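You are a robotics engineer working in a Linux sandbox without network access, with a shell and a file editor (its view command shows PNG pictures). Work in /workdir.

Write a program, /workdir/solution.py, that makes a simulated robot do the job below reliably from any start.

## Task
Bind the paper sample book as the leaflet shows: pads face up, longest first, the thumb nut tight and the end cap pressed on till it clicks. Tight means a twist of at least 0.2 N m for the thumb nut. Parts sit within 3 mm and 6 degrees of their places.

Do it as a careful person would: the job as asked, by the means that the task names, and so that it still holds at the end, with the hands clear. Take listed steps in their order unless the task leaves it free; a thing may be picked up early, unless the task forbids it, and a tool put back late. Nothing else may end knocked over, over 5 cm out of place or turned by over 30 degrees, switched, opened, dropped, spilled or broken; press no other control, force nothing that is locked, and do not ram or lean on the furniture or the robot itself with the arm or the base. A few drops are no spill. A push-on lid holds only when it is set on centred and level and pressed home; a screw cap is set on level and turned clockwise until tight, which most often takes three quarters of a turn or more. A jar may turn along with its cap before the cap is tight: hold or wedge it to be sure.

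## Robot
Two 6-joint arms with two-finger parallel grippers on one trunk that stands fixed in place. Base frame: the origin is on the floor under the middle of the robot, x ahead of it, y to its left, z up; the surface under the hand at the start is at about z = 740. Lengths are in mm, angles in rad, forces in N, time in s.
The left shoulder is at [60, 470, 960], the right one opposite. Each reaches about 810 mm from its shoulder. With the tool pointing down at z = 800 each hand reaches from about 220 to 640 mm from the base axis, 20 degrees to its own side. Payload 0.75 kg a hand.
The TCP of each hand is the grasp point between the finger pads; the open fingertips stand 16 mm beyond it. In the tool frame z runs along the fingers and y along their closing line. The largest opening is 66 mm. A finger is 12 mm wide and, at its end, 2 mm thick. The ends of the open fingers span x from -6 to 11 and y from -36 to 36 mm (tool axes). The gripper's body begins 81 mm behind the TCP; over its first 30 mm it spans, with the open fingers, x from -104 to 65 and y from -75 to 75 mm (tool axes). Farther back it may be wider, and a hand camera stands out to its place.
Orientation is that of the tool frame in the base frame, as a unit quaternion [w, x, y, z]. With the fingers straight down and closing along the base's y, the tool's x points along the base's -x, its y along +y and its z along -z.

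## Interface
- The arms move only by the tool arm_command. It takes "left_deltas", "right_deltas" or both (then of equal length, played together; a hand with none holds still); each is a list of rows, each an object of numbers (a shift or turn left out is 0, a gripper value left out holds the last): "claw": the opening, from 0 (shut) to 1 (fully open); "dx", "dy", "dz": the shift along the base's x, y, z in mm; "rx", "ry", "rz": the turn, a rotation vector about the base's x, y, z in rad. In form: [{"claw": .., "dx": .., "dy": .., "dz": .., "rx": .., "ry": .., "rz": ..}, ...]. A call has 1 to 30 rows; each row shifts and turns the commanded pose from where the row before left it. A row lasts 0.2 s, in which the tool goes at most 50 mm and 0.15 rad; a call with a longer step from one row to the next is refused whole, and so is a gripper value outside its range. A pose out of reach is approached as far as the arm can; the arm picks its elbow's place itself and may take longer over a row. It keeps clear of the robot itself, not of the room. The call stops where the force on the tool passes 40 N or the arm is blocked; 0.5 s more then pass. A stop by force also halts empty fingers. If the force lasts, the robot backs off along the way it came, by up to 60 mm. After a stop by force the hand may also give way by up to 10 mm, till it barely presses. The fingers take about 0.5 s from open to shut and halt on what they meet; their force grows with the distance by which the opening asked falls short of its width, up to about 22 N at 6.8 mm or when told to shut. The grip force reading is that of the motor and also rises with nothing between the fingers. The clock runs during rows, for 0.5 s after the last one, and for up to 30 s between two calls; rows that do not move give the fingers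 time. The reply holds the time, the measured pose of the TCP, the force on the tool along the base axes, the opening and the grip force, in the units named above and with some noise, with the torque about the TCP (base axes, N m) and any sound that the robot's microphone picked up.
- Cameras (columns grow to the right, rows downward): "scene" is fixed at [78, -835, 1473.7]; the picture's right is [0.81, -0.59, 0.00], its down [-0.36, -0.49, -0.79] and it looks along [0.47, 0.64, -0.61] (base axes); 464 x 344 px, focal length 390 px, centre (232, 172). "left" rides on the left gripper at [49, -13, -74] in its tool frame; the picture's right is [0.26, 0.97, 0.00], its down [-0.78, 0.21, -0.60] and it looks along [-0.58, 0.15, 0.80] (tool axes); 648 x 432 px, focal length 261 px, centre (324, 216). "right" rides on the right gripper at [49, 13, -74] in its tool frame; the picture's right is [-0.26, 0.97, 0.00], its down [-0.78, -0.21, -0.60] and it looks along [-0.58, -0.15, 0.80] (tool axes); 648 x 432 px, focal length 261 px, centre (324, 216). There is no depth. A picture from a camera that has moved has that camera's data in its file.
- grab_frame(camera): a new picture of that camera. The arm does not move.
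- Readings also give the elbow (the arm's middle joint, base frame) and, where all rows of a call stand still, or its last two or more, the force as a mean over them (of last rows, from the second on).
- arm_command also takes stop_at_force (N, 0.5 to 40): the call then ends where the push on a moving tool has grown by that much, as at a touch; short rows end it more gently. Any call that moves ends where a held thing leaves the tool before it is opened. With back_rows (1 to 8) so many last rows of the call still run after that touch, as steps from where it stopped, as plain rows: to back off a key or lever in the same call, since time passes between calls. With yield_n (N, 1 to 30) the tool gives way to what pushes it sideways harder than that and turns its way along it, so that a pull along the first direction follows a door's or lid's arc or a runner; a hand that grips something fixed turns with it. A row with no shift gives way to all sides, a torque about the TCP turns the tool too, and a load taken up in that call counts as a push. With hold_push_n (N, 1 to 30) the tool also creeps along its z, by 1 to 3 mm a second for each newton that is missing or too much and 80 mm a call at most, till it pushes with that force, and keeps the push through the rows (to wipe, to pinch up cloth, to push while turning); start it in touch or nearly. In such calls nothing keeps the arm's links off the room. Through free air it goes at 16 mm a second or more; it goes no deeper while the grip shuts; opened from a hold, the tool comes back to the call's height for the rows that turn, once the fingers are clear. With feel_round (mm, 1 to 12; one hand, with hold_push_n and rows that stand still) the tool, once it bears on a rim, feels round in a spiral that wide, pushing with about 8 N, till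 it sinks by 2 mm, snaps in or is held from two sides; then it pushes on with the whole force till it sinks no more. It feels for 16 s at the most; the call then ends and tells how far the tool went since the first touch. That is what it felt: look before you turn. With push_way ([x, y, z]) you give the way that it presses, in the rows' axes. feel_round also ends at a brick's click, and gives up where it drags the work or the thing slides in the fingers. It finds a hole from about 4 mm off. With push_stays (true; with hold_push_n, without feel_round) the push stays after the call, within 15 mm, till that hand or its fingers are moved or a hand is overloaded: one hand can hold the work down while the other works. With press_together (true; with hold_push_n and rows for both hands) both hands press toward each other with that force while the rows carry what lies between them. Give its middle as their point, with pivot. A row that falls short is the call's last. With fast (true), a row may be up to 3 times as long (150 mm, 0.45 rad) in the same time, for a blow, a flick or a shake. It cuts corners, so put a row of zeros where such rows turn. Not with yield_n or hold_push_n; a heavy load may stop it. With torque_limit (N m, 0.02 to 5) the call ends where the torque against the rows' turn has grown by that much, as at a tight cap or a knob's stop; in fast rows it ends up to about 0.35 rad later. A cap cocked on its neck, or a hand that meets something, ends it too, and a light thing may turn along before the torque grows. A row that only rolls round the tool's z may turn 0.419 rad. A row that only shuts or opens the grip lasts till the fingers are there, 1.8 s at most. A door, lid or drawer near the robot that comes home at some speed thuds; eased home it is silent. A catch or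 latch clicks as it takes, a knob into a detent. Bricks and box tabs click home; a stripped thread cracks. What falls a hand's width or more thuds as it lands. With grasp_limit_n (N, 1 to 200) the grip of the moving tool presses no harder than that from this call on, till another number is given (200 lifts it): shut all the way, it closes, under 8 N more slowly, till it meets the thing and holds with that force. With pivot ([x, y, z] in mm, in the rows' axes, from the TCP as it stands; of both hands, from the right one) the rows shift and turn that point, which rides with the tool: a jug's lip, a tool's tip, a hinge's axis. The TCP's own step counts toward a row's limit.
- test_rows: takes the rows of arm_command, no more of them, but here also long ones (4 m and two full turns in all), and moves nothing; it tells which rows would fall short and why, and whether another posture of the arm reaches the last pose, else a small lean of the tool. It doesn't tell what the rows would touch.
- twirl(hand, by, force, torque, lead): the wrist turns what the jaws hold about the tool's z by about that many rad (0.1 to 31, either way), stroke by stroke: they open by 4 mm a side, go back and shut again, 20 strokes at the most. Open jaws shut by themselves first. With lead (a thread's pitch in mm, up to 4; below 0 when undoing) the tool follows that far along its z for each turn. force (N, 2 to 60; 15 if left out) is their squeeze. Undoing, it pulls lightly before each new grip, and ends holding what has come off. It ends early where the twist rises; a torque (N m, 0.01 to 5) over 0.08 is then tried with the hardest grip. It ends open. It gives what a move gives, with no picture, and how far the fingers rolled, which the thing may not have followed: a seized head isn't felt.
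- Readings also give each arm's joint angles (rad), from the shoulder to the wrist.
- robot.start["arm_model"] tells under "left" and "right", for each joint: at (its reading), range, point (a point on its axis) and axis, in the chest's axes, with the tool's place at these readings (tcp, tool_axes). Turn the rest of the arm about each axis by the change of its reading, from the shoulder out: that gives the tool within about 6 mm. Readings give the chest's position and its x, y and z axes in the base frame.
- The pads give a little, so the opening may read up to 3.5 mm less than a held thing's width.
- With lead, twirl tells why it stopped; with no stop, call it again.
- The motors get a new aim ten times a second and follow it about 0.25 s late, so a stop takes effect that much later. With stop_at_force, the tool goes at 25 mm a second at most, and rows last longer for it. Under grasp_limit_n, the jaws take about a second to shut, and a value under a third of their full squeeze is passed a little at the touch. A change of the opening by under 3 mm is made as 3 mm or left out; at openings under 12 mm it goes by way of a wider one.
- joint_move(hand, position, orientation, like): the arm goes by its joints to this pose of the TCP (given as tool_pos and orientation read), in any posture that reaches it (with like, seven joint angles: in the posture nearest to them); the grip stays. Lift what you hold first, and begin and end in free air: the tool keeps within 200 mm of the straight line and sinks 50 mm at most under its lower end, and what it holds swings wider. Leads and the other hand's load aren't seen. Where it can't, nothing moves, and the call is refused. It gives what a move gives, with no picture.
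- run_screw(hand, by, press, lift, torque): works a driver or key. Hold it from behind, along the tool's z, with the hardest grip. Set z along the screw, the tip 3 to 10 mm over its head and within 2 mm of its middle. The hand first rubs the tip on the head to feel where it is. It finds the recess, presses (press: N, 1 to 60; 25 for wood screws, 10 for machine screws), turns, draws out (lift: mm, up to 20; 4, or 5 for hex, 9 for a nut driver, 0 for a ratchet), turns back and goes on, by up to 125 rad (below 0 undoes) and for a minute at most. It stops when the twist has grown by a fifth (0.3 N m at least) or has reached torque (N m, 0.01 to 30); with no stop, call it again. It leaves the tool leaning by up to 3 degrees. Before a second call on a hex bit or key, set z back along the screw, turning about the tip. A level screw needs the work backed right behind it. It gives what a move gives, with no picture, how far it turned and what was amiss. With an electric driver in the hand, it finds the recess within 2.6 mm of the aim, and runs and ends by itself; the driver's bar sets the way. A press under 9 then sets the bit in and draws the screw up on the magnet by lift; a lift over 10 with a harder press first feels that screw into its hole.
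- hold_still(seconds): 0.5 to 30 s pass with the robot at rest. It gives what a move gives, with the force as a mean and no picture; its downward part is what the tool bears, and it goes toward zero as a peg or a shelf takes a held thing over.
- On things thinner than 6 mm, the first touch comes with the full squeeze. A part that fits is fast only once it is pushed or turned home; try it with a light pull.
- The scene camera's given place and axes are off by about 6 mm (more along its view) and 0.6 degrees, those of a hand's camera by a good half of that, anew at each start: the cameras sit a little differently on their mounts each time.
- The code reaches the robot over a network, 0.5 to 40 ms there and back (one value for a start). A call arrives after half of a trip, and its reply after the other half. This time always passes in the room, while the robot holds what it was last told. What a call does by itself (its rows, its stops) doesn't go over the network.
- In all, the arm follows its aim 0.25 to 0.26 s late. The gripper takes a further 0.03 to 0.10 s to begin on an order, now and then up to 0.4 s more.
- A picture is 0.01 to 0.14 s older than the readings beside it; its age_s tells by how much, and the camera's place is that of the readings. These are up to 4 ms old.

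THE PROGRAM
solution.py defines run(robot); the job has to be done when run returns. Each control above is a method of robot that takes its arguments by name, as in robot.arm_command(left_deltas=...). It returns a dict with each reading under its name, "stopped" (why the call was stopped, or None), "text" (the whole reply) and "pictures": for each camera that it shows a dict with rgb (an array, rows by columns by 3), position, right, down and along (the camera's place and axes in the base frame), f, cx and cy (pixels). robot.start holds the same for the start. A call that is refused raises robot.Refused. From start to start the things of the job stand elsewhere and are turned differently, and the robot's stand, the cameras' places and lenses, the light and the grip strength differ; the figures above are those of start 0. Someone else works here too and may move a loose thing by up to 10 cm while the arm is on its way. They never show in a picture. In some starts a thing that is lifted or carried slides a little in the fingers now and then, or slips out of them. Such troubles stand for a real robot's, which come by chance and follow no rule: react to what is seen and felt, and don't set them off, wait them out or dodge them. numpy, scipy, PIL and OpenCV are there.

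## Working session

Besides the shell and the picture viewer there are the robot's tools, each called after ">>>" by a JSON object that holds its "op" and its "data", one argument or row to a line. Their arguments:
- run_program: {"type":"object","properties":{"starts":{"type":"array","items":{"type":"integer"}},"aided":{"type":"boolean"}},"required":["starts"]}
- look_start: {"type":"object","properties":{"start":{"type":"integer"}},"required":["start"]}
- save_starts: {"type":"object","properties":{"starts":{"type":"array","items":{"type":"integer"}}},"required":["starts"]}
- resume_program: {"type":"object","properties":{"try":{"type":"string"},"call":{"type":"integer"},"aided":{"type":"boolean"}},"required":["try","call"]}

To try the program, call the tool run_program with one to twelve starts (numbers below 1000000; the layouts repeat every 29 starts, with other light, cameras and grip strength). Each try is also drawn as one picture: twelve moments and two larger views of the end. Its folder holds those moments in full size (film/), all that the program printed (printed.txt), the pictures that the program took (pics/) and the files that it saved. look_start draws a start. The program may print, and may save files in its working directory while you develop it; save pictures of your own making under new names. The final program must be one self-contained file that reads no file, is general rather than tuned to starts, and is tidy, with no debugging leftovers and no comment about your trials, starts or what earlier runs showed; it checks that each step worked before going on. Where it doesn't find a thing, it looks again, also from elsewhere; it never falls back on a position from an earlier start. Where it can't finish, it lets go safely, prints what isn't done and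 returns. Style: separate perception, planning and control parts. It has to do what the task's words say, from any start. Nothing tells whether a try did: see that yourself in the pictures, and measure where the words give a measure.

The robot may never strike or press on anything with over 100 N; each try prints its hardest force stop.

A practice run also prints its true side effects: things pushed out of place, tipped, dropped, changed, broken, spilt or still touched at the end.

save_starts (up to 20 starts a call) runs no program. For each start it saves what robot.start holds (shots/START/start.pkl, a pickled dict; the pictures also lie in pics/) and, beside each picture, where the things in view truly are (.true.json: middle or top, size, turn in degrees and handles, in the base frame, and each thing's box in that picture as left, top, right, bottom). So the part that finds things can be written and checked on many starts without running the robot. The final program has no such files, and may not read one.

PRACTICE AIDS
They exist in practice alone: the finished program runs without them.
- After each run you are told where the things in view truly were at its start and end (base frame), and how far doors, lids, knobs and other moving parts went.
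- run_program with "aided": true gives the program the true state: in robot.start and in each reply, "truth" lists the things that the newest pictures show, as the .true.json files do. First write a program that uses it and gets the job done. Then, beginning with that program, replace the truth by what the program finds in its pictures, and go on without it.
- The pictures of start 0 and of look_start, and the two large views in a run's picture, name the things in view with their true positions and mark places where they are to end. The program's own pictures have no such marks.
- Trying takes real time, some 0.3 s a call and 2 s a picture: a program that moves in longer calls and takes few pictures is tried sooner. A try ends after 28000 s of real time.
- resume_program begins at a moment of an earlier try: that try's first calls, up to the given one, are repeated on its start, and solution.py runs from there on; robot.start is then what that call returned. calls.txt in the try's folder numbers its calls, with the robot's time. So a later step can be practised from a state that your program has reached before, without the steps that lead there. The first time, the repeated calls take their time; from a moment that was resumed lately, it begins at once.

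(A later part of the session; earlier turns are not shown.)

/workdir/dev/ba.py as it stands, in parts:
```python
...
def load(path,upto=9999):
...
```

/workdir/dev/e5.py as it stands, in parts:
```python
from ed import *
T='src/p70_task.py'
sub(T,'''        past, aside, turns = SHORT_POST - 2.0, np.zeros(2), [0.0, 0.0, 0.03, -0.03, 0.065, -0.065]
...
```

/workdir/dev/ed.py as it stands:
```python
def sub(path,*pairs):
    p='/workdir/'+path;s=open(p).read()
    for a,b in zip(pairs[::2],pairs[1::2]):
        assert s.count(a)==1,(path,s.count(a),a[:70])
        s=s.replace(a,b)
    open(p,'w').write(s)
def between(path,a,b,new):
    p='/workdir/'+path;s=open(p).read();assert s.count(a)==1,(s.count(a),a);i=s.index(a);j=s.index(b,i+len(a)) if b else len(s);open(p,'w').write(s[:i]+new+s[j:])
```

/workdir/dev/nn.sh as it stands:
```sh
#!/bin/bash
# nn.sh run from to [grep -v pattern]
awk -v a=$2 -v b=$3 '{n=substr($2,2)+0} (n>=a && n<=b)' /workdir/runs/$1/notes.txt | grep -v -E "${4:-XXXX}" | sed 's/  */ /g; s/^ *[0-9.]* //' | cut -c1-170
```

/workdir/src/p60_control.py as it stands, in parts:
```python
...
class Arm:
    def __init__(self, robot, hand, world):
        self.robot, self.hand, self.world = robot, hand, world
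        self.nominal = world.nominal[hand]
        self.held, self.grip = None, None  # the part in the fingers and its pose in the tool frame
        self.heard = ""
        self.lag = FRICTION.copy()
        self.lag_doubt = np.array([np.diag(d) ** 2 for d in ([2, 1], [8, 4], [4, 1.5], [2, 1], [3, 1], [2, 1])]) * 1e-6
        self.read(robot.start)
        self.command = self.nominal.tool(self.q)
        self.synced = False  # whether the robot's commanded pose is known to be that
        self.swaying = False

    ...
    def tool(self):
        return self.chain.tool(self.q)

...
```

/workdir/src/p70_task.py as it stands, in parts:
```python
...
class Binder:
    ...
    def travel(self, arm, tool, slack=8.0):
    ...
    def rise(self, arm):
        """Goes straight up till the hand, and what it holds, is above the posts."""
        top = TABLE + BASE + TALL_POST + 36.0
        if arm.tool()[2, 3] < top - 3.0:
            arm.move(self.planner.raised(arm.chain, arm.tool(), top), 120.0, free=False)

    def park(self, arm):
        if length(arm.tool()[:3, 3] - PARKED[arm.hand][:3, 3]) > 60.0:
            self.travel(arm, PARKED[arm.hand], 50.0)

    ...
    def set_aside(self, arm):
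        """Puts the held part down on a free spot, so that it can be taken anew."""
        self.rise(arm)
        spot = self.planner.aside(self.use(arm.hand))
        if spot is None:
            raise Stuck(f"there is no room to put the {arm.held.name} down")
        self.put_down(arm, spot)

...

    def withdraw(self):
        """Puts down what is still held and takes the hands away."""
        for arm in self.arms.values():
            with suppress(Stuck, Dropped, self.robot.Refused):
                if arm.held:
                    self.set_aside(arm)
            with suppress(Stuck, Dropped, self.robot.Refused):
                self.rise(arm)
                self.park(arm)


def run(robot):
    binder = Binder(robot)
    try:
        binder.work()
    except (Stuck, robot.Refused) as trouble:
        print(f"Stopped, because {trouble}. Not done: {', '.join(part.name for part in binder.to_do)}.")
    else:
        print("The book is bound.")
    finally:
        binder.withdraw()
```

```bash
cd /workdir/dev; ./nn.sh 044_start97 347 402 'turn \[' | cut -c1-170 | grep -v "observe . [a-q,s-z]"; grep -h "force on the tool\|force stop" ../runs/044_start9[78]/notes.txt | cut -c1-200; grep -h " ! " ../runs/044_start9[78]/notes.txt | grep -v "since the first\|torque grew\|snap" | cut -c1-200
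```

```text
#347 T cover [403. 335. 755. 90. 1.] -> [401. 336. 745. 90. 1.]
#347 < move L (403.9,328.9,754.2 y90.1 s23.1) [-0.61 0.49 0.92 0.24 0.22 -0.04] [-9.90 5.50 12.40]
#348 T cover [401. 336. 745. 90. 1.] -> [401. 336. 742. 90. 0.]
#349 < move L (407.2,311.4,797.0 y90.1 s23.1) [ 4.99 -2.52 7.43 -0.68 -1.34 0.23] [-2.90 3.10 -9.90]
#349 > free red []
#349 < pull pull[left (693.7,193.5,776.0 y156.6 s40.1) [-111.97 2.57 -0. ] None]
#349 > inspect L red (693.7,193.5,776.0 y156.6 s40.1)
#353 < move L (667.1,205.0,810.5 y156.6 s40.1) [-1.97 -0.92 -5.02 -0.18 0.54 0.1 ] [5.10 -2.60 4.80]
#354 < observe l red sh1.00 sc0.99 sp0.01 mk1.00 (697.9,217.7,752.0 y-91.4 s0.0)
#354 < inspect pic
#354 < pull pull[left (693.3,193.4,776.0 y156.6 s40.1) [-111.97 2.67 -0. ] None]
#354 > pull L red pull[left (693.3,193.4,776.0 y156.6 s40.1) [-111.97 2.67 -0. ] None]
#359 < move L (693.3,193.4,801.0 y156.6 s40.1) [-2.44 0.46 -6.85 0.32 0.81 0.19] [2.60 -2.50 3.80]
#360 < move L (693.3,193.4,784.0 y156.6 s40.1) [-1.66 -0.82 -7.38 0.08 0.75 0.06] [-24.10 9.10 7.40]
#361 < move L (693.3,193.4,773.0 y156.6 s40.1) [ 0.02 -0.81 3.38 -0.09 -0.18 -0.2 ] [6.90 -3.00 5.90]
#361 > haul L (581.4,196.0,764.0 y156.6 s40.1)
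#362 < move L (581.4,196.0,764.0 y156.6 s40.1) [ 2.02 -2.62 6.11 -0.76 -0.57 -0.19] [14.00 -9.70 -11.50]
#363 < move L (579.3,198.7,764.0 y156.6 s40.1) [ 1.09 -0.28 1.83 -0.14 -0.05 0.07] [2.80 -2.60 2.10]
#364 < move L (580.4,198.4,795.9 y156.7 s40.2) [ 0.97 -1.06 7.94 -0.31 -0.58 0.15] [14.50 -9.00 -11.10]
#364 > inspect L red
#369 < move L (569.6,194.3,822.1 y180.0 s17.2) [-2.08 -0.49 4.48 -0.04 -0.27 -0.1 ] [4.50 -1.90 4.20]
#370 < observe l red sh1.00 sc0.99 sp0.01 mk1.00 (698.4,217.6,752.0 y-91.6 s0.0)
#370 < inspect pic
#370 > free red []
#370 < pull pull[left (693.7,193.3,776.0 y156.6 s40.1) [-111.96 3.14 -0. ] None]
#370 > inspect L red (693.7,193.3,776.0 y156.6 s40.1)
#372 < move L (667.1,204.8,810.5 y156.6 s40.1) [ 0.57 -1.16 7.02 -0.1 -0.8 0.05] [-7.00 3.20 4.40]
#373 < observe l red sh1.00 sc0.96 sp0.01 mk1.00 (697.9,218.1,752.0 y-91.5 s0.0)
#373 < inspect pic
#373 < pull pull[left (693.3,193.9,776.0 y156.6 s40.1) [-111.96 2.98 -0. ] None]
#373 > pull L red pull[left (693.3,193.9,776.0 y156.6 s40.1) [-111.96 2.98 -0. ] None]
#378 < move L (693.3,193.9,801.0 y156.6 s40.1) [ 1.76 -0.39 4.38 -0.2 -0.56 0.18] [-17.70 5.80 6.00]
#379 < move L (693.3,193.9,784.0 y156.6 s40.1) [ 0.52 -0.41 4.34 -0.21 -0.14 0.15] [-19.10 6.90 5.50]
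#380 < move L (693.3,193.9,773.0 y156.6 s40.1) [ 1.49 -0.38 3.5 -0.07 -0.46 -0.05] [-19.00 7.60 8.20]
#380 > haul L (581.3,196.8,758.0 y156.6 s40.1)
#381 < move L (581.3,196.8,758.0 y156.6 s40.1) [ 2.87 -1.55 7.94 -0.35 -0.51 -0.48] [13.40 -9.30 -12.10]
#382 < move L (578.5,198.4,758.0 y156.6 s40.1) [ 0.97 -2.02 0.62 -0.25 0. -0.22] [1.40 -2.40 2.70]
#383 < move L (579.4,196.4,788.7 y156.6 s40.2) [ 2.05 -1.73 7.41 -0.41 -0.67 -0.25] [13.20 -8.90 -11.10]
#383 > inspect L red
#387 < move L (569.6,195.1,822.1 y180.0 s17.2) [-0.33 0.09 -0.14 0.1 -0.11 -0.33] [-16.70 10.10 2.00]
#388 < observe l red sh1.00 sc0.97 sp0.01 mk1.00 (699.0,217.4,752.0 y-91.7 s0.0)
#388 < inspect pic
#388 > free red []
#388 < pull pull[left (694.3,193.1,776.0 y156.6 s40.1) [-111.95 3.25 -0. ] None]
#388 > inspect L red (694.3,193.1,776.0 y156.6 s40.1)
#390 < move L (667.7,204.6,810.5 y156.6 s40.1) [-0.03 -0.34 -0.23 -0. -0.03 0.02] [-21.00 8.00 5.00]
#391 < observe l red sh1.00 sc1.00 sp0.01 mk1.00 (698.4,217.6,752.0 y-91.4 s0.0)
#391 < inspect pic
#391 < pull pull[left (693.8,193.3,776.0 y156.6 s40.1) [-111.97 2.8 -0. ] None]
#391 > pull L red pull[left (693.8,193.3,776.0 y156.6 s40.1) [-111.97 2.8 -0. ] None]
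#396 < move L (693.8,193.3,801.0 y156.6 s40.1) [-1.32 0.84 -4.88 0.34 0.3 0.03] [-9.40 4.10 5.20]
#397 < move L (693.8,193.3,784.0 y156.6 s40.1) [ 1.43 -1.03 4.4 -0.18 -0.93 -0.24] [6.00 -3.10 5.70]
#398 T red [695. 191. 755. -92. 0.] -> [698. 190. 755. -92. 0.]
#398 < move L (693.8,193.3,773.0 y156.6 s40.1) [ 1.66 -0.23 2.91 -0.48 -0.3 0.2 ] [-26.50 10.00 9.30]
#398 > haul L (581.8,196.1,752.0 y156.6 s40.1)
#399 T red [698. 190. 755. -92. 0.] -> [619. 192. 755. -91. 0.]
#399 < move L (581.8,196.1,752.0 y156.6 s40.1) [10.8 -0.85 23.83 -0.89 -1.97 -0.2 ] [12.60 -8.50 -6.50]
#400 T red [619. 192. 755. -91. 0.] -> [614. 193. 755. -91. 0.]
#400 < move L (571.0,197.0,752.0 y156.6 s40.1) [16.58 -0.63 23.34 -0.75 -2.72 -0.3 ] [9.40 -5.20 5.00]
#401 T red [614. 193. 755. -91. 0.] -> [612. 195. 755. -91. 0.]
#401 < move L (587.6,196.4,805.4 y155.9 s42.9) [ 0.73 3.25 6.53 0.21 -0.22 0.59] [6.30 -3.40 -9.20]
#401 > inspect L red
 345.1 #284   ! arm_command the left tool went since the first touch: [1.4, -1.7, -0.3] stopped in row 3 (left hand): the force on the tool passed its limit at 40 N (the readings are from after the st
 532.9 #438    ! arm_command the left tool went since the first touch: [0.1, 0.0, -0.3] stopped in row 3 (left hand): the force on the tool passed its limit at 40 N (the readings are from after the st
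 541.6 #444    ! arm_command the left tool went since the first touch: [0.3, -0.2, -0.2] stopped in row 3 (left hand): the force on the tool passed its limit at 40 N (the readings are from after the s
 589.9 #486    ! arm_command the left tool went since the first touch: [0.2, -0.2, -0.1] stopped in row 3 (left hand): the force on the tool passed its limit at 40 N (the readings are from after the s
 425.1 #333   ! arm_command the left tool went since the first touch: [0.1, 0.6, -0.2] stopped in row 3 (left hand): the force on the tool passed its limit at 40 N (the readings are from after the sto
 542.6 #432   ! arm_command the left tool went since the first touch: [0.8, -0.8, -0.1] stopped in row 3 (left hand): the force on the tool passed its limit at 40 N (the readings are from after the st
 686.6 #570    ! arm_command stopped in row 5 (right hand): the held thing left the tool; the commanded pose is now the measured one
```

```bash
cd /workdir/dev; cat > e6.py <<'EOF'
from ed import *
T='src/p70_task.py'
between(T,'''    def withdraw(self):''','''

def run(robot):''','''    def withdraw(self):
        """Puts down what is still held and takes the hands back to where they began."""
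        regardless = suppress(Stuck, Dropped, self.robot.Refused)
        for arm in self.arms.values():
            with regardless:
                if arm.held:
                    self.set_aside(arm)
            with regardless:
                self.rise(arm)
                self.park(arm)
        for arm in self.arms.values():
            with regardless:
                self.travel(arm, arm.home, 50.0)
''')
sub('src/p60_control.py','''        self.command = self.nominal.tool(self.q)
        self.synced = False  # whether the robot's commanded pose is known to be that
''','''        self.home = self.nominal.tool(self.q)
        self.command = self.home
        self.synced = False  # whether the robot's commanded pose is known to be that
''')
EOF
python3 e6.py; python3 unused.py; cd ..; cat src/p*.py > solution.py; python3 -m py_compile solution.py; rm -rf old/src_045; cp -r src old/src_045; grep -n "print(\|open(\|truth\|pickle" solution.py; grep -n "#" solution.py | grep -iv "====" | cut -c1-170 | awk -F'#' '{print $2}' | tr '\n' '|' | cut -c1-5000; tail -35 solution.py
```

```text
def run
undefined set() longest line 130
2230:        print(f"Stopped, because {trouble}. Not done: {', '.join(part.name for part in binder.to_do)}.")
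2232:        print("The book is bound.")
 Geometry.  Lengths in mm, angles in rad, poses as 4 x 4 matrices.| postures that the arm has failed to get to| The things of the job, as the leaflet shows them.  A part's frame lies on its| underside at its first hole, with x toward its far end.  The stand's frame| lies on its base at the tall post, so a bound part is just raised from there.| other looks of the same stuff| glinting, dull| a side's samples share errors| place, row, point, coordinate| its hole is open only at the underside| the piece by which the stand is dragged| the nut slides down the post this far| and then sinks this far for each rad that it is turned| which of a loaded stand's solids is the uppermost part| Perception: pictures of the hand cameras, and things fitted to their edges.| Silhouette of a finger in the tool frame (y counts outward from the jaw's face):| start, end, outward direction and number of samples of each straight piece.| px, with room for errors that neighbouring samples share| px across the rows in which lettering is looked for, from which on it cannot be missed| this end is joined to the body| which edge of the bevel stands out| then only its shaded places tell its hue| what the edges alone tell about the pose| which way they would move it still| of its outline that is in view| for its outline and its colour| how much of its colour there is outside it| for its holes or posts| for which way up it is| rad by which a thing may look too big or too small, and so too near or too far| parts that may lie any way up| the likeliest| or else the arm is not quite as thought| part: its pose on the stand| points on the rests near the part in work| else its ends are mixed up| Planning: grasps, clearance, routes for the parts, and places to look from.| fingers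 straight down, the camera toward -x| the robot keeps its hands ahead of this x while they are below this z| height of the TCP over the nut's underside as it is turned| in the part's frame| whether the part can go on the posts in this grasp| the part's direction that has to point up| by which the part may have tumbled| where the part is put down on its way; None if it goes to the posts| with the fingertips on the part's top| what has to be taken out of the way first, if anything| part: routes that have failed on it where it lies| the tall post is best seen on the camera's side| a touch on the post tilts a part that is held far from it| in another grasp the hand has to move it once more| a jaw pushes it| under way the shoulder sags| Control: one soft arm, moved to true poses with its joints' friction made up for.| Per joint: how far the command lies beyond the joint at rest, and the half width of its friction band.| how far from that a joint may come to rest| the part in the fingers and its pose in the tool frame| whether the robot's commanded pose is known to be that| the shoulder may end on either side of its friction: rather too high than too low| fingertips that rub on something may halt the call, which then eases the arm| The job: each step is tried, checked, and tried again where it went wrong.| an odd number of quarter turns, so that each new grip centres the nut the other way| N m; half as much again as is asked for, since the readings are rough| how far under a part's top an outstretched arm aims to slide it| ----- getting about -----| the joints' friction alone may stop a swing| ----- finding things -----| ----- moving things -----| ----- binding -----| the joint's friction has held it back| the post is where its nut is| it binds on the thread: back off and start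 it anew|
            if part in self.eyes.bound:
                return
        raise Stuck(f"the {part.name} would not go on")

    def work(self):
        self.sweep(THINGS, whole=True)
        while self.to_do:
            self.bind(self.to_do[0])
            del self.to_do[0]

    def withdraw(self):
        """Puts down what is still held and takes the hands back to where they began."""
        regardless = suppress(Stuck, Dropped, self.robot.Refused)
        for arm in self.arms.values():
            with regardless:
                if arm.held:
                    self.set_aside(arm)
            with regardless:
                self.rise(arm)
                self.park(arm)
        for arm in self.arms.values():
            with regardless:
                self.travel(arm, arm.home, 50.0)


def run(robot):
    binder = Binder(robot)
    try:
        binder.work()
    except (Stuck, robot.Refused) as trouble:
        print(f"Stopped, because {trouble}. Not done: {', '.join(part.name for part in binder.to_do)}.")
    else:
        print("The book is bound.")
    finally:
        binder.withdraw()
```

>>> {"op": "run_program", "data": {
  "starts": [200,201,202,203,204,205,206,207,208,209,210,211]
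}}

```text
start 200: the program ran to its end; ended at 962 s after 754 calls; force stops 1, the hardest at 40 N; side effects: none; picture: runs/045_start200/film.png
truly, at the start (base frame, mm): sample book stand middle [454.0, -70.0, 797.0], turned -89.0 degrees; white sample pad middle [553.0, 147.0, 755.0], turned -75.0 degrees; pink sample pad middle [645.0, -273.0, 755.0], turned -79.0 degrees; yellow sample pad middle [481.0, -318.0, 755.0], turned -73.0 degrees; blue sample pad middle [636.0, 165.0, 755.0], turned -80.0 degrees; green sample pad middle [470.0, 129.0, 755.0], turned -75.0 degrees; orange sample pad middle [563.0, -296.0, 755.0], turned -79.0 degrees; purple sample pad middle [517.0, 317.0, 755.0], turned -82.0 degrees; cream sample pad middle [484.0, -458.0, 755.0], turned -91.0 degrees; red sample pad middle [686.0, 335.0, 755.0], turned -81.0 degrees; cover board middle [601.0, 326.0, 754.0], turned -81.0 degrees; clamp plate middle [367.0, -392.0, 743.0], turned -40.0 degrees; thumb nut middle [546.0, -145.0, 747.0], turned -155.0 degrees; end cap middle [558.0, -97.0, 748.0], turned -137.0 degrees; slat rest middle [553.0, 147.0, 746.0], turned -78.0 degrees; slat rest middle [563.0, -296.0, 746.0], turned -75.0 degrees
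truly, at the end (base frame, mm): sample book stand middle [424.0, -4.0, 797.0], turned -81.0 degrees; white sample pad middle [424.0, -4.0, 757.0], turned -81.0 degrees; pink sample pad middle [423.0, 1.0, 764.0], turned -81.0 degrees; yellow sample pad middle [422.0, 6.0, 771.0], turned -81.0 degrees; blue sample pad middle [422.0, 12.0, 778.0], turned -81.0 degrees; green sample pad middle [421.0, 18.0, 785.0], turned -81.0 degrees; orange sample pad middle [419.0, 23.0, 792.0], turned -81.0 degrees; purple sample pad middle [419.0, 28.0, 799.0], turned -81.0 degrees; cream sample pad middle [418.0, 34.0, 806.0], turned -81.0 degrees; red sample pad middle [418.0, 39.0, 813.0], turned -81.0 degrees; cover board middle [417.0, 44.0, 819.0], turned -81.0 degrees; clamp plate middle [416.0, 51.0, 825.0], turned 99.0 degrees; thumb nut middle [413.0, 65.0, 835.0], turned 176.0 degrees; end cap middle [413.0, 65.0, 853.0], turned 179.0 degrees; slat rest middle [553.0, 147.0, 746.0], turned -78.0 degrees; slat rest middle [563.0, -296.0, 746.0], turned -75.0 degrees
The book is bound.

start 201: the program ran to its end; ended at 1013 s after 727 calls; force stops 0; side effects: none; picture: runs/045_start201/film.png
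truly, at the start (base frame, mm): sample book stand middle [552.0, -150.0, 797.0], turned 75.0 degrees; white sample pad middle [577.0, 76.0, 755.0], turned -63.0 degrees; pink sample pad middle [610.0, -368.0, 755.0], turned -96.0 degrees; yellow sample pad middle [440.0, -362.0, 755.0], turned -90.0 degrees; blue sample pad middle [655.0, 110.0, 755.0], turned -68.0 degrees; green sample pad middle [499.0, 42.0, 755.0], turned -63.0 degrees; orange sample pad middle [525.0, -365.0, 755.0], turned -96.0 degrees; purple sample pad middle [516.0, 243.0, 755.0], turned -69.0 degrees; cream sample pad middle [401.0, -571.0, 755.0], turned -92.0 degrees; red sample pad middle [676.0, 300.0, 755.0], turned -68.0 degrees; cover board middle [596.0, 271.0, 754.0], turned -68.0 degrees; clamp plate middle [550.0, -586.0, 753.0], turned -159.0 degrees; thumb nut middle [408.0, -119.0, 747.0], turned 39.0 degrees; end cap middle [441.0, -247.0, 748.0], turned -26.0 degrees; slat rest middle [525.0, -365.0, 746.0], turned -92.0 degrees; slat rest middle [486.0, -571.0, 746.0], turned -90.0 degrees
truly, at the end (base frame, mm): sample book stand middle [551.0, -151.0, 797.0], turned 73.0 degrees; white sample pad middle [550.0, -151.0, 757.0], turned 74.0 degrees; pink sample pad middle [549.0, -156.0, 764.0], turned 73.0 degrees; yellow sample pad middle [547.0, -161.0, 771.0], turned 73.0 degrees; blue sample pad middle [546.0, -167.0, 778.0], turned 73.0 degrees; green sample pad middle [544.0, -172.0, 785.0], turned 73.0 degrees; orange sample pad middle [543.0, -178.0, 792.0], turned 73.0 degrees; purple sample pad middle [541.0, -182.0, 799.0], turned 73.0 degrees; cream sample pad middle [540.0, -188.0, 806.0], turned 73.0 degrees; red sample pad middle [538.0, -193.0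, 813.0], turned 73.0 degrees; cover board middle [537.0, -198.0, 819.0], turned 74.0 degrees; clamp plate middle [535.0, -204.0, 825.0], turned 74.0 degrees; thumb nut middle [531.0, -218.0, 835.0], turned -137.0 degrees; end cap middle [531.0, -218.0, 853.0], turned 79.0 degrees; slat rest middle [525.0, -365.0, 746.0], turned -92.0 degrees; slat rest middle [486.0, -571.0, 746.0], turned -90.0 degrees
The book is bound.

start 202: the program ran to its end; ended at 988 s after 738 calls; force stops 0; side effects: none; picture: runs/045_start202/film.png
truly, at the start (base frame, mm): sample book stand middle [439.0, -171.0, 797.0], turned 170.0 degrees; white sample pad middle [502.0, 59.0, 755.0], turned -108.0 degrees; pink sample pad middle [676.0, -358.0, 755.0], turned -101.0 degrees; yellow sample pad middle [508.0, -338.0, 755.0], turned -95.0 degrees; blue sample pad middle [582.0, 28.0, 755.0], turned -113.0 degrees; green sample pad middle [423.0, 89.0, 755.0], turned -108.0 degrees; orange sample pad middle [592.0, -348.0, 755.0], turned -101.0 degrees; purple sample pad middle [385.0, 295.0, 755.0], turned -107.0 degrees; cream sample pad middle [393.0, -507.0, 755.0], turned -104.0 degrees; red sample pad middle [546.0, 239.0, 755.0], turned -106.0 degrees; cover board middle [465.0, 267.0, 754.0], turned -106.0 degrees; clamp plate middle [321.0, -334.0, 743.0], turned 91.0 degrees; thumb nut middle [581.0, -128.0, 747.0], turned -96.0 degrees; end cap middle [416.0, -88.0, 748.0], turned 98.0 degrees; slat rest middle [502.0, 59.0, 746.0], turned -111.0 degrees; slat rest middle [465.0, 267.0, 746.0], turned -109.0 degrees
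truly, at the end (base frame, mm): sample book stand middle [368.0, -170.0, 797.0], turned 163.0 degrees; white sample pad middle [368.0, -171.0, 757.0], turned 162.0 degrees; pink sample pad middle [373.0, -171.0, 764.0], turned 163.0 degrees; yellow sample pad middle [379.0, -173.0, 771.0], turned 162.0 degrees; blue sample pad middle [384.0, -176.0, 778.0], turned 163.0 degrees; green sample pad middle [389.0, -177.0, 785.0], turned 163.0 degrees; orange sample pad middle [394.0, -178.0, 792.0], turned 163.0 degrees; purple sample pad middle [400.0, -180.0, 799.0], turned 163.0 degrees; cream sample pad middle [405.0, -181.0, 806.0], turned 163.0 degrees; red sample pad middle [410.0, -183.0, 813.0], turned 163.0 degrees; cover board middle [415.0, -185.0, 819.0], turned 165.0 degrees; clamp plate middle [422.0, -187.0, 825.0], turned -17.0 degrees; thumb nut middle [435.0, -191.0, 835.0], turned -142.0 degrees; end cap middle [435.0, -191.0, 853.0], turned -37.0 degrees; slat rest middle [502.0, 59.0, 746.0], turned -111.0 degrees; slat rest middle [465.0, 267.0, 746.0], turned -109.0 degrees
The book is bound.

start 203: the program ran to its end; ended at 983 s after 765 calls; force stops 0; side effects: none; picture: runs/045_start203/film.png
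truly, at the start (base frame, mm): sample book stand middle [445.0, -106.0, 797.0], turned 80.0 degrees; white sample pad middle [470.0, 132.0, 755.0], turned -74.0 degrees; pink sample pad middle [675.0, -292.0, 755.0], turned -92.0 degrees; yellow sample pad middle [505.0, -299.0, 755.0], turned -86.0 degrees; blue sample pad middle [553.0, 151.0, 755.0], turned -79.0 degrees; green sample pad middle [388.0, 113.0, 755.0], turned -74.0 degrees; orange sample pad middle [590.0, -295.0, 755.0], turned -92.0 degrees; purple sample pad middle [582.0, 341.0, 755.0], turned -96.0 degrees; cream sample pad middle [457.0, -491.0, 755.0], turned -93.0 degrees; red sample pad middle [751.0, 317.0, 755.0], turned -95.0 degrees; cover board middle [667.0, 329.0, 754.0], turned -95.0 degrees; clamp plate middle [548.0, -567.0, 743.0], turned -32.0 degrees; thumb nut middle [603.0, -183.0, 747.0], turned 75.0 degrees; end cap middle [425.0, -283.0, 748.0], turned -155.0 degrees; slat rest middle [590.0, -295.0, 746.0], turned -88.0 degrees; slat rest middle [470.0, 132.0, 746.0], turned -77.0 degrees
truly, at the end (base frame, mm): sample book stand middle [444.0, -106.0, 797.0], turned 78.0 degrees; white sample pad middle [445.0, -107.0, 757.0], turned 78.0 degrees; pink sample pad middle [443.0, -112.0, 764.0], turned 78.0 degrees; yellow sample pad middle [442.0, -118.0, 771.0], turned 78.0 degrees; blue sample pad middle [441.0, -122.0, 778.0], turned 78.0 degrees; green sample pad middle [440.0, -128.0, 785.0], turned 78.0 degrees; orange sample pad middle [438.0, -134.0, 792.0], turned 78.0 degrees; purple sample pad middle [437.0, -139.0, 799.0], turned 78.0 degrees; cream sample pad middle [436.0, -144.0, 806.0], turned 78.0 degrees; red sample pad middle [435.0, -150.0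, 813.0], turned 78.0 degrees; cover board middle [435.0, -154.0, 819.0], turned 78.0 degrees; clamp plate middle [433.0, -160.0, 825.0], turned 78.0 degrees; thumb nut middle [430.0, -175.0, 835.0], turned -38.0 degrees; end cap middle [430.0, -175.0, 853.0], turned -115.0 degrees; slat rest middle [590.0, -295.0, 746.0], turned -88.0 degrees; slat rest middle [470.0, 132.0, 746.0], turned -77.0 degrees
The book is bound.

start 204: the program ran to its end; ended at 981 s after 726 calls; force stops 0; side effects: none; picture: runs/045_start204/film.png
truly, at the start (base frame, mm): sample book stand middle [456.0, -201.0, 797.0], turned 174.0 degrees; white sample pad middle [521.0, 17.0, 755.0], turned -79.0 degrees; pink sample pad middle [662.0, -407.0, 755.0], turned -94.0 degrees; yellow sample pad middle [492.0, -407.0, 755.0], turned -88.0 degrees; blue sample pad middle [605.0, 28.0, 755.0], turned -84.0 degrees; green sample pad middle [437.0, 5.0, 755.0], turned -79.0 degrees; orange sample pad middle [577.0, -407.0, 755.0], turned -94.0 degrees; purple sample pad middle [388.0, 202.0, 755.0], turned -74.0 degrees; cream sample pad middle [458.0, -584.0, 755.0], turned -111.0 degrees; red sample pad middle [553.0, 243.0, 755.0], turned -73.0 degrees; cover board middle [470.0, 223.0, 754.0], turned -73.0 degrees; clamp plate middle [386.0, -427.0, 743.0], turned -142.0 degrees; thumb nut middle [645.0, 172.0, 747.0], turned 82.0 degrees; end cap middle [624.0, -121.0, 748.0], turned 103.0 degrees; slat rest middle [521.0, 17.0, 746.0], turned -82.0 degrees; slat rest middle [470.0, 223.0, 746.0], turned -76.0 degrees
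truly, at the end (base frame, mm): sample book stand middle [457.0, -204.0, 797.0], turned 173.0 degrees; white sample pad middle [456.0, -205.0, 757.0], turned 173.0 degrees; pink sample pad middle [463.0, -205.0, 764.0], turned 173.0 degrees; yellow sample pad middle [468.0, -206.0, 771.0], turned 173.0 degrees; blue sample pad middle [474.0, -207.0, 778.0], turned 173.0 degrees; green sample pad middle [479.0, -208.0, 785.0], turned 173.0 degrees; orange sample pad middle [484.0, -208.0, 792.0], turned 173.0 degrees; purple sample pad middle [490.0, -208.0, 799.0], turned 173.0 degrees; cream sample pad middle [495.0, -210.0, 806.0], turned 173.0 degrees; red sample pad middle [501.0, -210.0, 813.0], turned 173.0 degrees; cover board middle [505.0, -211.0, 819.0], turned 173.0 degrees; clamp plate middle [512.0, -212.0, 825.0], turned 173.0 degrees; thumb nut middle [526.0, -213.0, 835.0], turned 92.0 degrees; end cap middle [526.0, -213.0, 853.0], turned -110.0 degrees; slat rest middle [521.0, 17.0, 746.0], turned -82.0 degrees; slat rest middle [470.0, 223.0, 746.0], turned -76.0 degrees
The book is bound.

start 205: the program ran to its end; ended at 1023 s after 788 calls; force stops 0; side effects: none; picture: runs/045_start205/film.png
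truly, at the start (base frame, mm): sample book stand middle [467.0, -72.0, 797.0], turned 4.0 degrees; white sample pad middle [518.0, 105.0, 755.0], turned -105.0 degrees; pink sample pad middle [670.0, -286.0, 755.0], turned -82.0 degrees; yellow sample pad middle [504.0, -321.0, 755.0], turned -76.0 degrees; blue sample pad middle [599.0, 78.0, 755.0], turned -110.0 degrees; green sample pad middle [437.0, 132.0, 755.0], turned -105.0 degrees; orange sample pad middle [587.0, -303.0, 755.0], turned -82.0 degrees; purple sample pad middle [421.0, 320.0, 755.0], turned -58.0 degrees; cream sample pad middle [415.0, -487.0, 755.0], turned -98.0 degrees; red sample pad middle [569.0, 405.0, 755.0], turned -57.0 degrees; cover board middle [495.0, 362.0, 754.0], turned -57.0 degrees; clamp plate middle [662.0, -504.0, 743.0], turned -97.0 degrees; thumb nut middle [585.0, -204.0, 747.0], turned 29.0 degrees; slat rest middle [518.0, 105.0, 746.0], turned -108.0 degrees; slat rest middle [587.0, -303.0, 746.0], turned -78.0 degrees; slat rest middle [500.0, -496.0, 746.0], turned -96.0 degrees
truly, at the end (base frame, mm): sample book stand middle [463.0, -78.0, 797.0], turned 8.0 degrees; white sample pad middle [463.0, -78.0, 757.0], turned 7.0 degrees; pink sample pad middle [458.0, -78.0, 764.0], turned 7.0 degrees; yellow sample pad middle [452.0, -78.0, 771.0], turned 8.0 degrees; blue sample pad middle [447.0, -80.0, 778.0], turned 8.0 degrees; green sample pad middle [441.0, -81.0, 785.0], turned 7.0 degrees; orange sample pad middle [436.0, -82.0, 792.0], turned 7.0 degrees; purple sample pad middle [431.0, -82.0, 799.0], turned 7.0 degrees; cream sample pad middle [426.0, -82.0, 806.0], turned 7.0 degrees; red sample pad middle [420.0, -84.0, 813.0], turned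 7.0 degrees; cover board middle [415.0, -84.0, 819.0], turned 7.0 degrees; clamp plate middle [408.0, -86.0, 825.0], turned 7.0 degrees; thumb nut middle [394.0, -87.0, 835.0], turned -2.0 degrees; end cap middle [394.0, -87.0, 853.0], turned -141.0 degrees; slat rest middle [518.0, 105.0, 746.0], turned -108.0 degrees; slat rest middle [587.0, -303.0, 746.0], turned -78.0 degrees
The book is bound.

start 206: the program ran to its end; ended at 986 s after 761 calls; force stops 0; side effects: none; picture: runs/045_start206/film.png
truly, at the start (base frame, mm): sample book stand middle [565.0, -16.0, 797.0], turned -178.0 degrees; white sample pad middle [471.0, 169.0, 755.0], turned -69.0 degrees; pink sample pad middle [657.0, -236.0, 755.0], turned -107.0 degrees; yellow sample pad middle [492.0, -199.0, 755.0], turned -101.0 degrees; blue sample pad middle [552.0, 195.0, 755.0], turned -74.0 degrees; green sample pad middle [390.0, 142.0, 755.0], turned -69.0 degrees; orange sample pad middle [574.0, -217.0, 755.0], turned -107.0 degrees; purple sample pad middle [420.0, 453.0, 755.0], turned -117.0 degrees; cream sample pad middle [553.0, -411.0, 755.0], turned -85.0 degrees; red sample pad middle [569.0, 371.0, 755.0], turned -116.0 degrees; cover board middle [494.0, 412.0, 754.0], turned -116.0 degrees; clamp plate middle [334.0, -486.0, 743.0], turned 75.0 degrees; thumb nut middle [328.0, 5.0, 747.0], turned 41.0 degrees; end cap middle [576.0, 49.0, 748.0], turned -115.0 degrees; slat rest middle [471.0, 169.0, 746.0], turned -72.0 degrees; slat rest middle [574.0, -217.0, 746.0], turned -103.0 degrees
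truly, at the end (base frame, mm): sample book stand middle [365.0, -73.0, 797.0], turned -177.0 degrees; white sample pad middle [366.0, -72.0, 757.0], turned -177.0 degrees; pink sample pad middle [370.0, -72.0, 764.0], turned -177.0 degrees; yellow sample pad middle [377.0, -73.0, 771.0], turned -176.0 degrees; blue sample pad middle [382.0, -72.0, 778.0], turned -177.0 degrees; green sample pad middle [387.0, -72.0, 785.0], turned -177.0 degrees; orange sample pad middle [393.0, -71.0, 792.0], turned -177.0 degrees; purple sample pad middle [398.0, -71.0, 799.0], turned -177.0 degrees; cream sample pad middle [404.0, -71.0, 806.0], turned -177.0 degrees; red sample pad middle [410.0, -70.0, 813.0], turned -177.0 degrees; cover board middle [414.0, -71.0, 819.0], turned -177.0 degrees; clamp plate middle [421.0, -70.0, 825.0], turned 3.0 degrees; thumb nut middle [435.0, -70.0, 835.0], turned 123.0 degrees; end cap middle [435.0, -70.0, 853.0], turned -16.0 degrees; slat rest middle [471.0, 169.0, 746.0], turned -72.0 degrees; slat rest middle [574.0, -217.0, 746.0], turned -103.0 degrees
The book is bound.

start 207: the program ran to its end; ended at 966 s after 761 calls; force stops 0; side effects: none; picture: runs/045_start207/film.png
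truly, at the start (base frame, mm): sample book stand middle [434.0, -246.0, 797.0], turned 173.0 degrees; white sample pad middle [473.0, 44.0, 755.0], turned -116.0 degrees; pink sample pad middle [671.0, -423.0, 755.0], turned -93.0 degrees; yellow sample pad middle [501.0, -426.0, 755.0], turned -87.0 degrees; blue sample pad middle [548.0, 3.0, 755.0], turned -121.0 degrees; green sample pad middle [399.0, 85.0, 755.0], turned -116.0 degrees; orange sample pad middle [586.0, -425.0, 755.0], turned -93.0 degrees; purple sample pad middle [391.0, 224.0, 755.0], turned -89.0 degrees; cream sample pad middle [449.0, -596.0, 755.0], turned -105.0 degrees; red sample pad middle [561.0, 220.0, 755.0], turned -88.0 degrees; cover board middle [476.0, 222.0, 754.0], turned -88.0 degrees; clamp plate middle [323.0, -481.0, 743.0], turned -46.0 degrees; thumb nut middle [624.0, -147.0, 747.0], turned -17.0 degrees; end cap middle [584.0, -210.0, 748.0], turned 112.0 degrees; slat rest middle [473.0, 44.0, 746.0], turned -119.0 degrees; slat rest middle [476.0, 222.0, 746.0], turned -91.0 degrees
truly, at the end (base frame, mm): sample book stand middle [433.0, -252.0, 797.0], turned 169.0 degrees; white sample pad middle [434.0, -252.0, 757.0], turned 169.0 degrees; pink sample pad middle [439.0, -253.0, 764.0], turned 169.0 degrees; yellow sample pad middle [444.0, -255.0, 771.0], turned 169.0 degrees; blue sample pad middle [450.0, -255.0, 778.0], turned 169.0 degrees; green sample pad middle [455.0, -256.0, 785.0], turned 169.0 degrees; orange sample pad middle [461.0, -258.0, 792.0], turned 169.0 degrees; purple sample pad middle [466.0, -258.0, 799.0], turned 169.0 degrees; cream sample pad middle [471.0, -259.0, 806.0], turned 169.0 degrees; red sample pad middle [476.0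, -260.0, 813.0], turned 169.0 degrees; cover board middle [482.0, -261.0, 819.0], turned 169.0 degrees; clamp plate middle [488.0, -262.0, 825.0], turned -11.0 degrees; thumb nut middle [502.0, -266.0, 835.0], turned -63.0 degrees; end cap middle [502.0, -266.0, 853.0], turned 7.0 degrees; slat rest middle [473.0, 44.0, 746.0], turned -119.0 degrees; slat rest middle [476.0, 222.0, 746.0], turned -91.0 degrees
The book is bound.

start 208: the program ran to its end; ended at 1098 s after 859 calls; force stops 0; side effects: none; picture: runs/045_start208/film.png
truly, at the start (base frame, mm): sample book stand middle [420.0, -56.0, 797.0], turned 18.0 degrees; white sample pad middle [572.0, 114.0, 755.0], turned -91.0 degrees; pink sample pad middle [660.0, -265.0, 755.0], turned -102.0 degrees; yellow sample pad middle [492.0, -241.0, 755.0], turned -96.0 degrees; blue sample pad middle [657.0, 108.0, 755.0], turned -96.0 degrees; green sample pad middle [488.0, 120.0, 755.0], turned -91.0 degrees; orange sample pad middle [576.0, -253.0, 755.0], turned -102.0 degrees; purple sample pad middle [486.0, 259.0, 755.0], turned -88.0 degrees; cream sample pad middle [602.0, -459.0, 755.0], turned -97.0 degrees; red sample pad middle [656.0, 259.0, 755.0], turned -87.0 degrees; cover board middle [571.0, 259.0, 754.0], turned -87.0 degrees; clamp plate middle [768.0, -468.0, 755.0], turned 30.0 degrees; thumb nut middle [393.0, 55.0, 747.0], turned -43.0 degrees; end cap middle [661.0, -66.0, 748.0], turned -118.0 degrees; slat rest middle [572.0, 114.0, 746.0], turned -94.0 degrees; slat rest middle [571.0, 259.0, 746.0], turned -90.0 degrees
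truly, at the end (base frame, mm): sample book stand middle [419.0, -55.0, 797.0], turned 17.0 degrees; white sample pad middle [419.0, -54.0, 757.0], turned 18.0 degrees; pink sample pad middle [413.0, -57.0, 764.0], turned 17.0 degrees; yellow sample pad middle [408.0, -59.0, 771.0], turned 17.0 degrees; blue sample pad middle [403.0, -59.0, 778.0], turned 18.0 degrees; green sample pad middle [397.0, -60.0, 785.0], turned 19.0 degrees; orange sample pad middle [392.0, -62.0, 792.0], turned 19.0 degrees; purple sample pad middle [388.0, -64.0, 799.0], turned 18.0 degrees; cream sample pad middle [383.0, -66.0, 806.0], turned 18.0 degrees; red sample pad middle [377.0, -67.0, 813.0], turned 18.0 degrees; cover board middle [372.0, -69.0, 819.0], turned 17.0 degrees; clamp plate middle [365.0, -71.0, 825.0], turned 17.0 degrees; thumb nut middle [352.0, -76.0, 835.0], turned 55.0 degrees; end cap middle [352.0, -76.0, 853.0], turned 79.0 degrees; slat rest middle [572.0, 114.0, 746.0], turned -94.0 degrees; slat rest middle [571.0, 259.0, 746.0], turned -90.0 degrees
The book is bound.

start 209: the program ran to its end; ended at 1019 s after 769 calls; force stops 0; side effects: none; picture: runs/045_start209/film.png
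truly, at the start (base frame, mm): sample book stand middle [562.0, 43.0, 797.0], turned 1.0 degrees; white sample pad middle [595.0, 197.0, 755.0], turned -85.0 degrees; pink sample pad middle [609.0, -182.0, 755.0], turned -80.0 degrees; yellow sample pad middle [444.0, -223.0, 755.0], turned -74.0 degrees; blue sample pad middle [680.0, 201.0, 755.0], turned -90.0 degrees; green sample pad middle [510.0, 194.0, 755.0], turned -85.0 degrees; orange sample pad middle [526.0, -202.0, 755.0], turned -80.0 degrees; purple sample pad middle [482.0, 398.0, 755.0], turned -102.0 degrees; cream sample pad middle [515.0, -444.0, 755.0], turned -73.0 degrees; red sample pad middle [647.0, 356.0, 755.0], turned -101.0 degrees; cover board middle [565.0, 377.0, 754.0], turned -101.0 degrees; clamp plate middle [634.0, -442.0, 750.0], turned -163.0 degrees; thumb nut middle [456.0, -44.0, 747.0], turned -64.0 degrees; end cap middle [395.0, 8.0, 748.0], turned -32.0 degrees; slat rest middle [526.0, -202.0, 746.0], turned -76.0 degrees; slat rest middle [595.0, 197.0, 746.0], turned -88.0 degrees
truly, at the end (base frame, mm): sample book stand middle [517.0, 79.0, 797.0], turned -13.0 degrees; white sample pad middle [517.0, 79.0, 757.0], turned -13.0 degrees; pink sample pad middle [511.0, 80.0, 764.0], turned -13.0 degrees; yellow sample pad middle [506.0, 81.0, 771.0], turned -13.0 degrees; blue sample pad middle [501.0, 83.0, 778.0], turned -13.0 degrees; green sample pad middle [496.0, 84.0, 785.0], turned -13.0 degrees; orange sample pad middle [490.0, 84.0, 792.0], turned -13.0 degrees; purple sample pad middle [485.0, 86.0, 799.0], turned -13.0 degrees; cream sample pad middle [480.0, 87.0, 806.0], turned -13.0 degrees; red sample pad middle [474.0, 88.0, 813.0], turned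 -13.0 degrees; cover board middle [469.0, 89.0, 819.0], turned -14.0 degrees; clamp plate middle [462.0, 91.0, 825.0], turned -13.0 degrees; thumb nut middle [449.0, 94.0, 835.0], turned -164.0 degrees; end cap middle [449.0, 94.0, 853.0], turned -32.0 degrees; slat rest middle [526.0, -202.0, 746.0], turned -76.0 degrees; slat rest middle [595.0, 197.0, 746.0], turned -88.0 degrees
The book is bound.

start 210: the program ran to its end; ended at 993 s after 735 calls; force stops 1, the hardest at 40 N; side effects: none; picture: runs/045_start210/film.png
truly, at the start (base frame, mm): sample book stand middle [483.0, -128.0, 797.0], turned -92.0 degrees; white sample pad middle [544.0, 98.0, 755.0], turned -73.0 degrees; pink sample pad middle [583.0, -330.0, 755.0], turned -99.0 degrees; yellow sample pad middle [414.0, -316.0, 755.0], turned -93.0 degrees; blue sample pad middle [627.0, 118.0, 755.0], turned -78.0 degrees; green sample pad middle [462.0, 78.0, 755.0], turned -73.0 degrees; orange sample pad middle [498.0, -323.0, 755.0], turned -99.0 degrees; purple sample pad middle [367.0, 282.0, 755.0], turned -98.0 degrees; cream sample pad middle [453.0, -482.0, 755.0], turned -94.0 degrees; red sample pad middle [534.0, 252.0, 755.0], turned -97.0 degrees; cover board middle [451.0, 267.0, 754.0], turned -97.0 degrees; clamp plate middle [553.0, -638.0, 743.0], turned 160.0 degrees; thumb nut middle [595.0, -183.0, 747.0], turned 69.0 degrees; end cap middle [678.0, -136.0, 748.0], turned -42.0 degrees; slat rest middle [544.0, 98.0, 746.0], turned -76.0 degrees; slat rest middle [451.0, 267.0, 746.0], turned -100.0 degrees
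truly, at the end (base frame, mm): sample book stand middle [446.0, -162.0, 797.0], turned -80.0 degrees; white sample pad middle [446.0, -163.0, 757.0], turned -80.0 degrees; pink sample pad middle [445.0, -157.0, 764.0], turned -80.0 degrees; yellow sample pad middle [445.0, -152.0, 771.0], turned -80.0 degrees; blue sample pad middle [443.0, -146.0, 778.0], turned -81.0 degrees; green sample pad middle [443.0, -140.0, 785.0], turned -81.0 degrees; orange sample pad middle [441.0, -136.0, 792.0], turned -80.0 degrees; purple sample pad middle [440.0, -131.0, 799.0], turned -80.0 degrees; cream sample pad middle [440.0, -124.0, 806.0], turned -80.0 degrees; red sample pad middle [439.0, -119.0, 813.0], turned -80.0 degrees; cover board middle [438.0, -115.0, 819.0], turned -81.0 degrees; clamp plate middle [437.0, -107.0, 825.0], turned -80.0 degrees; thumb nut middle [435.0, -93.0, 835.0], turned -126.0 degrees; end cap middle [435.0, -93.0, 853.0], turned -61.0 degrees; slat rest middle [544.0, 98.0, 746.0], turned -76.0 degrees; slat rest middle [450.0, 267.0, 746.0], turned -100.0 degrees
The book is bound.

start 211: the program ran to its end; ended at 1050 s after 811 calls; force stops 0; side effects: none; picture: runs/045_start211/film.png
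truly, at the start (base frame, mm): sample book stand middle [385.0, -135.0, 797.0], turned 135.0 degrees; white sample pad middle [555.0, 50.0, 755.0], turned -85.0 degrees; pink sample pad middle [674.0, -346.0, 755.0], turned -95.0 degrees; yellow sample pad middle [504.0, -342.0, 755.0], turned -89.0 degrees; blue sample pad middle [640.0, 53.0, 755.0], turned -90.0 degrees; green sample pad middle [470.0, 47.0, 755.0], turned -85.0 degrees; orange sample pad middle [589.0, -344.0, 755.0], turned -95.0 degrees; purple sample pad middle [447.0, 210.0, 755.0], turned -93.0 degrees; cream sample pad middle [561.0, -525.0, 755.0], turned -111.0 degrees; red sample pad middle [617.0, 196.0, 755.0], turned -92.0 degrees; cover board middle [532.0, 203.0, 754.0], turned -92.0 degrees; clamp plate middle [349.0, -327.0, 743.0], turned -31.0 degrees; thumb nut middle [626.0, -119.0, 747.0], turned -23.0 degrees; end cap middle [631.0, -196.0, 748.0], turned -51.0 degrees; slat rest middle [555.0, 50.0, 746.0], turned -88.0 degrees; slat rest middle [532.0, 203.0, 746.0], turned -95.0 degrees
truly, at the end (base frame, mm): sample book stand middle [386.0, -136.0, 797.0], turned 135.0 degrees; white sample pad middle [385.0, -136.0, 757.0], turned 135.0 degrees; pink sample pad middle [390.0, -139.0, 764.0], turned 135.0 degrees; yellow sample pad middle [394.0, -143.0, 771.0], turned 135.0 degrees; blue sample pad middle [398.0, -147.0, 778.0], turned 135.0 degrees; green sample pad middle [401.0, -151.0, 785.0], turned 135.0 degrees; orange sample pad middle [406.0, -155.0, 792.0], turned 135.0 degrees; purple sample pad middle [410.0, -159.0, 799.0], turned 135.0 degrees; cream sample pad middle [413.0, -163.0, 806.0], turned 135.0 degrees; red sample pad middle [417.0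, -166.0, 813.0], turned 135.0 degrees; cover board middle [420.0, -170.0, 819.0], turned 135.0 degrees; clamp plate middle [426.0, -175.0, 825.0], turned 135.0 degrees; thumb nut middle [435.0, -185.0, 835.0], turned 22.0 degrees; end cap middle [435.0, -185.0, 853.0], turned 74.0 degrees; slat rest middle [518.0, 51.0, 746.0], turned -87.0 degrees; slat rest middle [532.0, 203.0, 746.0], turned -95.0 degrees
The book is bound.
```

```bash
cd /workdir; cmp solution.py runs/045_start211/solution.py && echo same; ls runs/045_start211 runs/045_start211/film; ls runs/045_start211/pics | wc -l; ls runs/045_start211/pics | tail -5; grep -c . runs/045_start211/calls.txt; awk '{$1="";$2="";print}' runs/045_start2*/calls.txt | sort | uniq -c | sort -rn | head; cd dev; python3 - <<'EOF'
import glob,pickle,numpy as np
for d in sorted(glob.glob('../runs/04[234]_*')):
    L=pickle.load(open(d+'/log.pkl','rb'));rests=[];ev=[]
    for i,(n,k,r,_) in enumerate(L):
        if not isinstance(r,dict): continue
        for t in r.get('truth',[]):
            if 'slat' not in t['name']: continue
            c=np.r_[t['centre'][:2],t['yaw']]
            j=min(range(len(rests)),key=lambda j:np.hypot(*(rests[j][1]-c)[:2]),default=None)
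            if j is None or np.hypot(*(rests[j][1]-c)[:2])>110: rests.append([c,c]);continue
            if np.hypot(*(rests[j][1]-c)[:2])>4: ev.append(f'#{i}:{(c-rests[j][1]).round()}')
            rests[j][1]=c
    m=max(np.hypot(*(b-a)[:2]) for a,b in rests)
    if m>4: print(d[8:],round(m),round(max(abs(b[2]-a[2]) for a,b in rests)),*ev)
EOF
```

```text
same
runs/045_start211:
calls.txt
film
film.png
pics
printed.txt
solution.py

runs/045_start211/film:
00_0s.png
01_41s.png
02_77s.png
03_133s.png
04_185s.png
05_259s.png
06_362s.png
07_496s.png
08_646s.png
09_797s.png
10_943s.png
11_1050s.png
300
852_right.png
855_right.json
855_right.png
859_right.json
859_right.png
804
   4965   s arm_command
   2152   s joint_move
   1722   s grab_frame
    324   s hold_still
042_start64 14 1 #502:[ 8. -1.  0.]
042_start70 15 3 #526:[-13.  10.  -3.]
042_start73 5 1 #365:[ 5. -2. -1.]
043_start66 35 1 #226:[-32.   0.   1.]
043_start67 4 0 #403:[-4.  1.  0.]
043_start76 5 0 #475:[-5. -1.  0.]
043_start81 7 0 #428:[7. 1. 0.]
043_start83 9 1 #364:[ 9. -1. -1.]
043_start84 5 0 #432:[5. 1. 0.]
044_start87 6 1 #406:[ 5. -1. -1.] #505:[-5.  0.  0.]
044_start90 8 0 #445:[8. 0. 0.]
044_start93 7 0 #519:[-7.  1.  0.]
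044_start95 37 1 #224:[-37.  -1.   1.]
044_start96 9 0 #403:[-9.  2.  0.]
044_start97 8 1 #304:[-7.  4.  1.]
```

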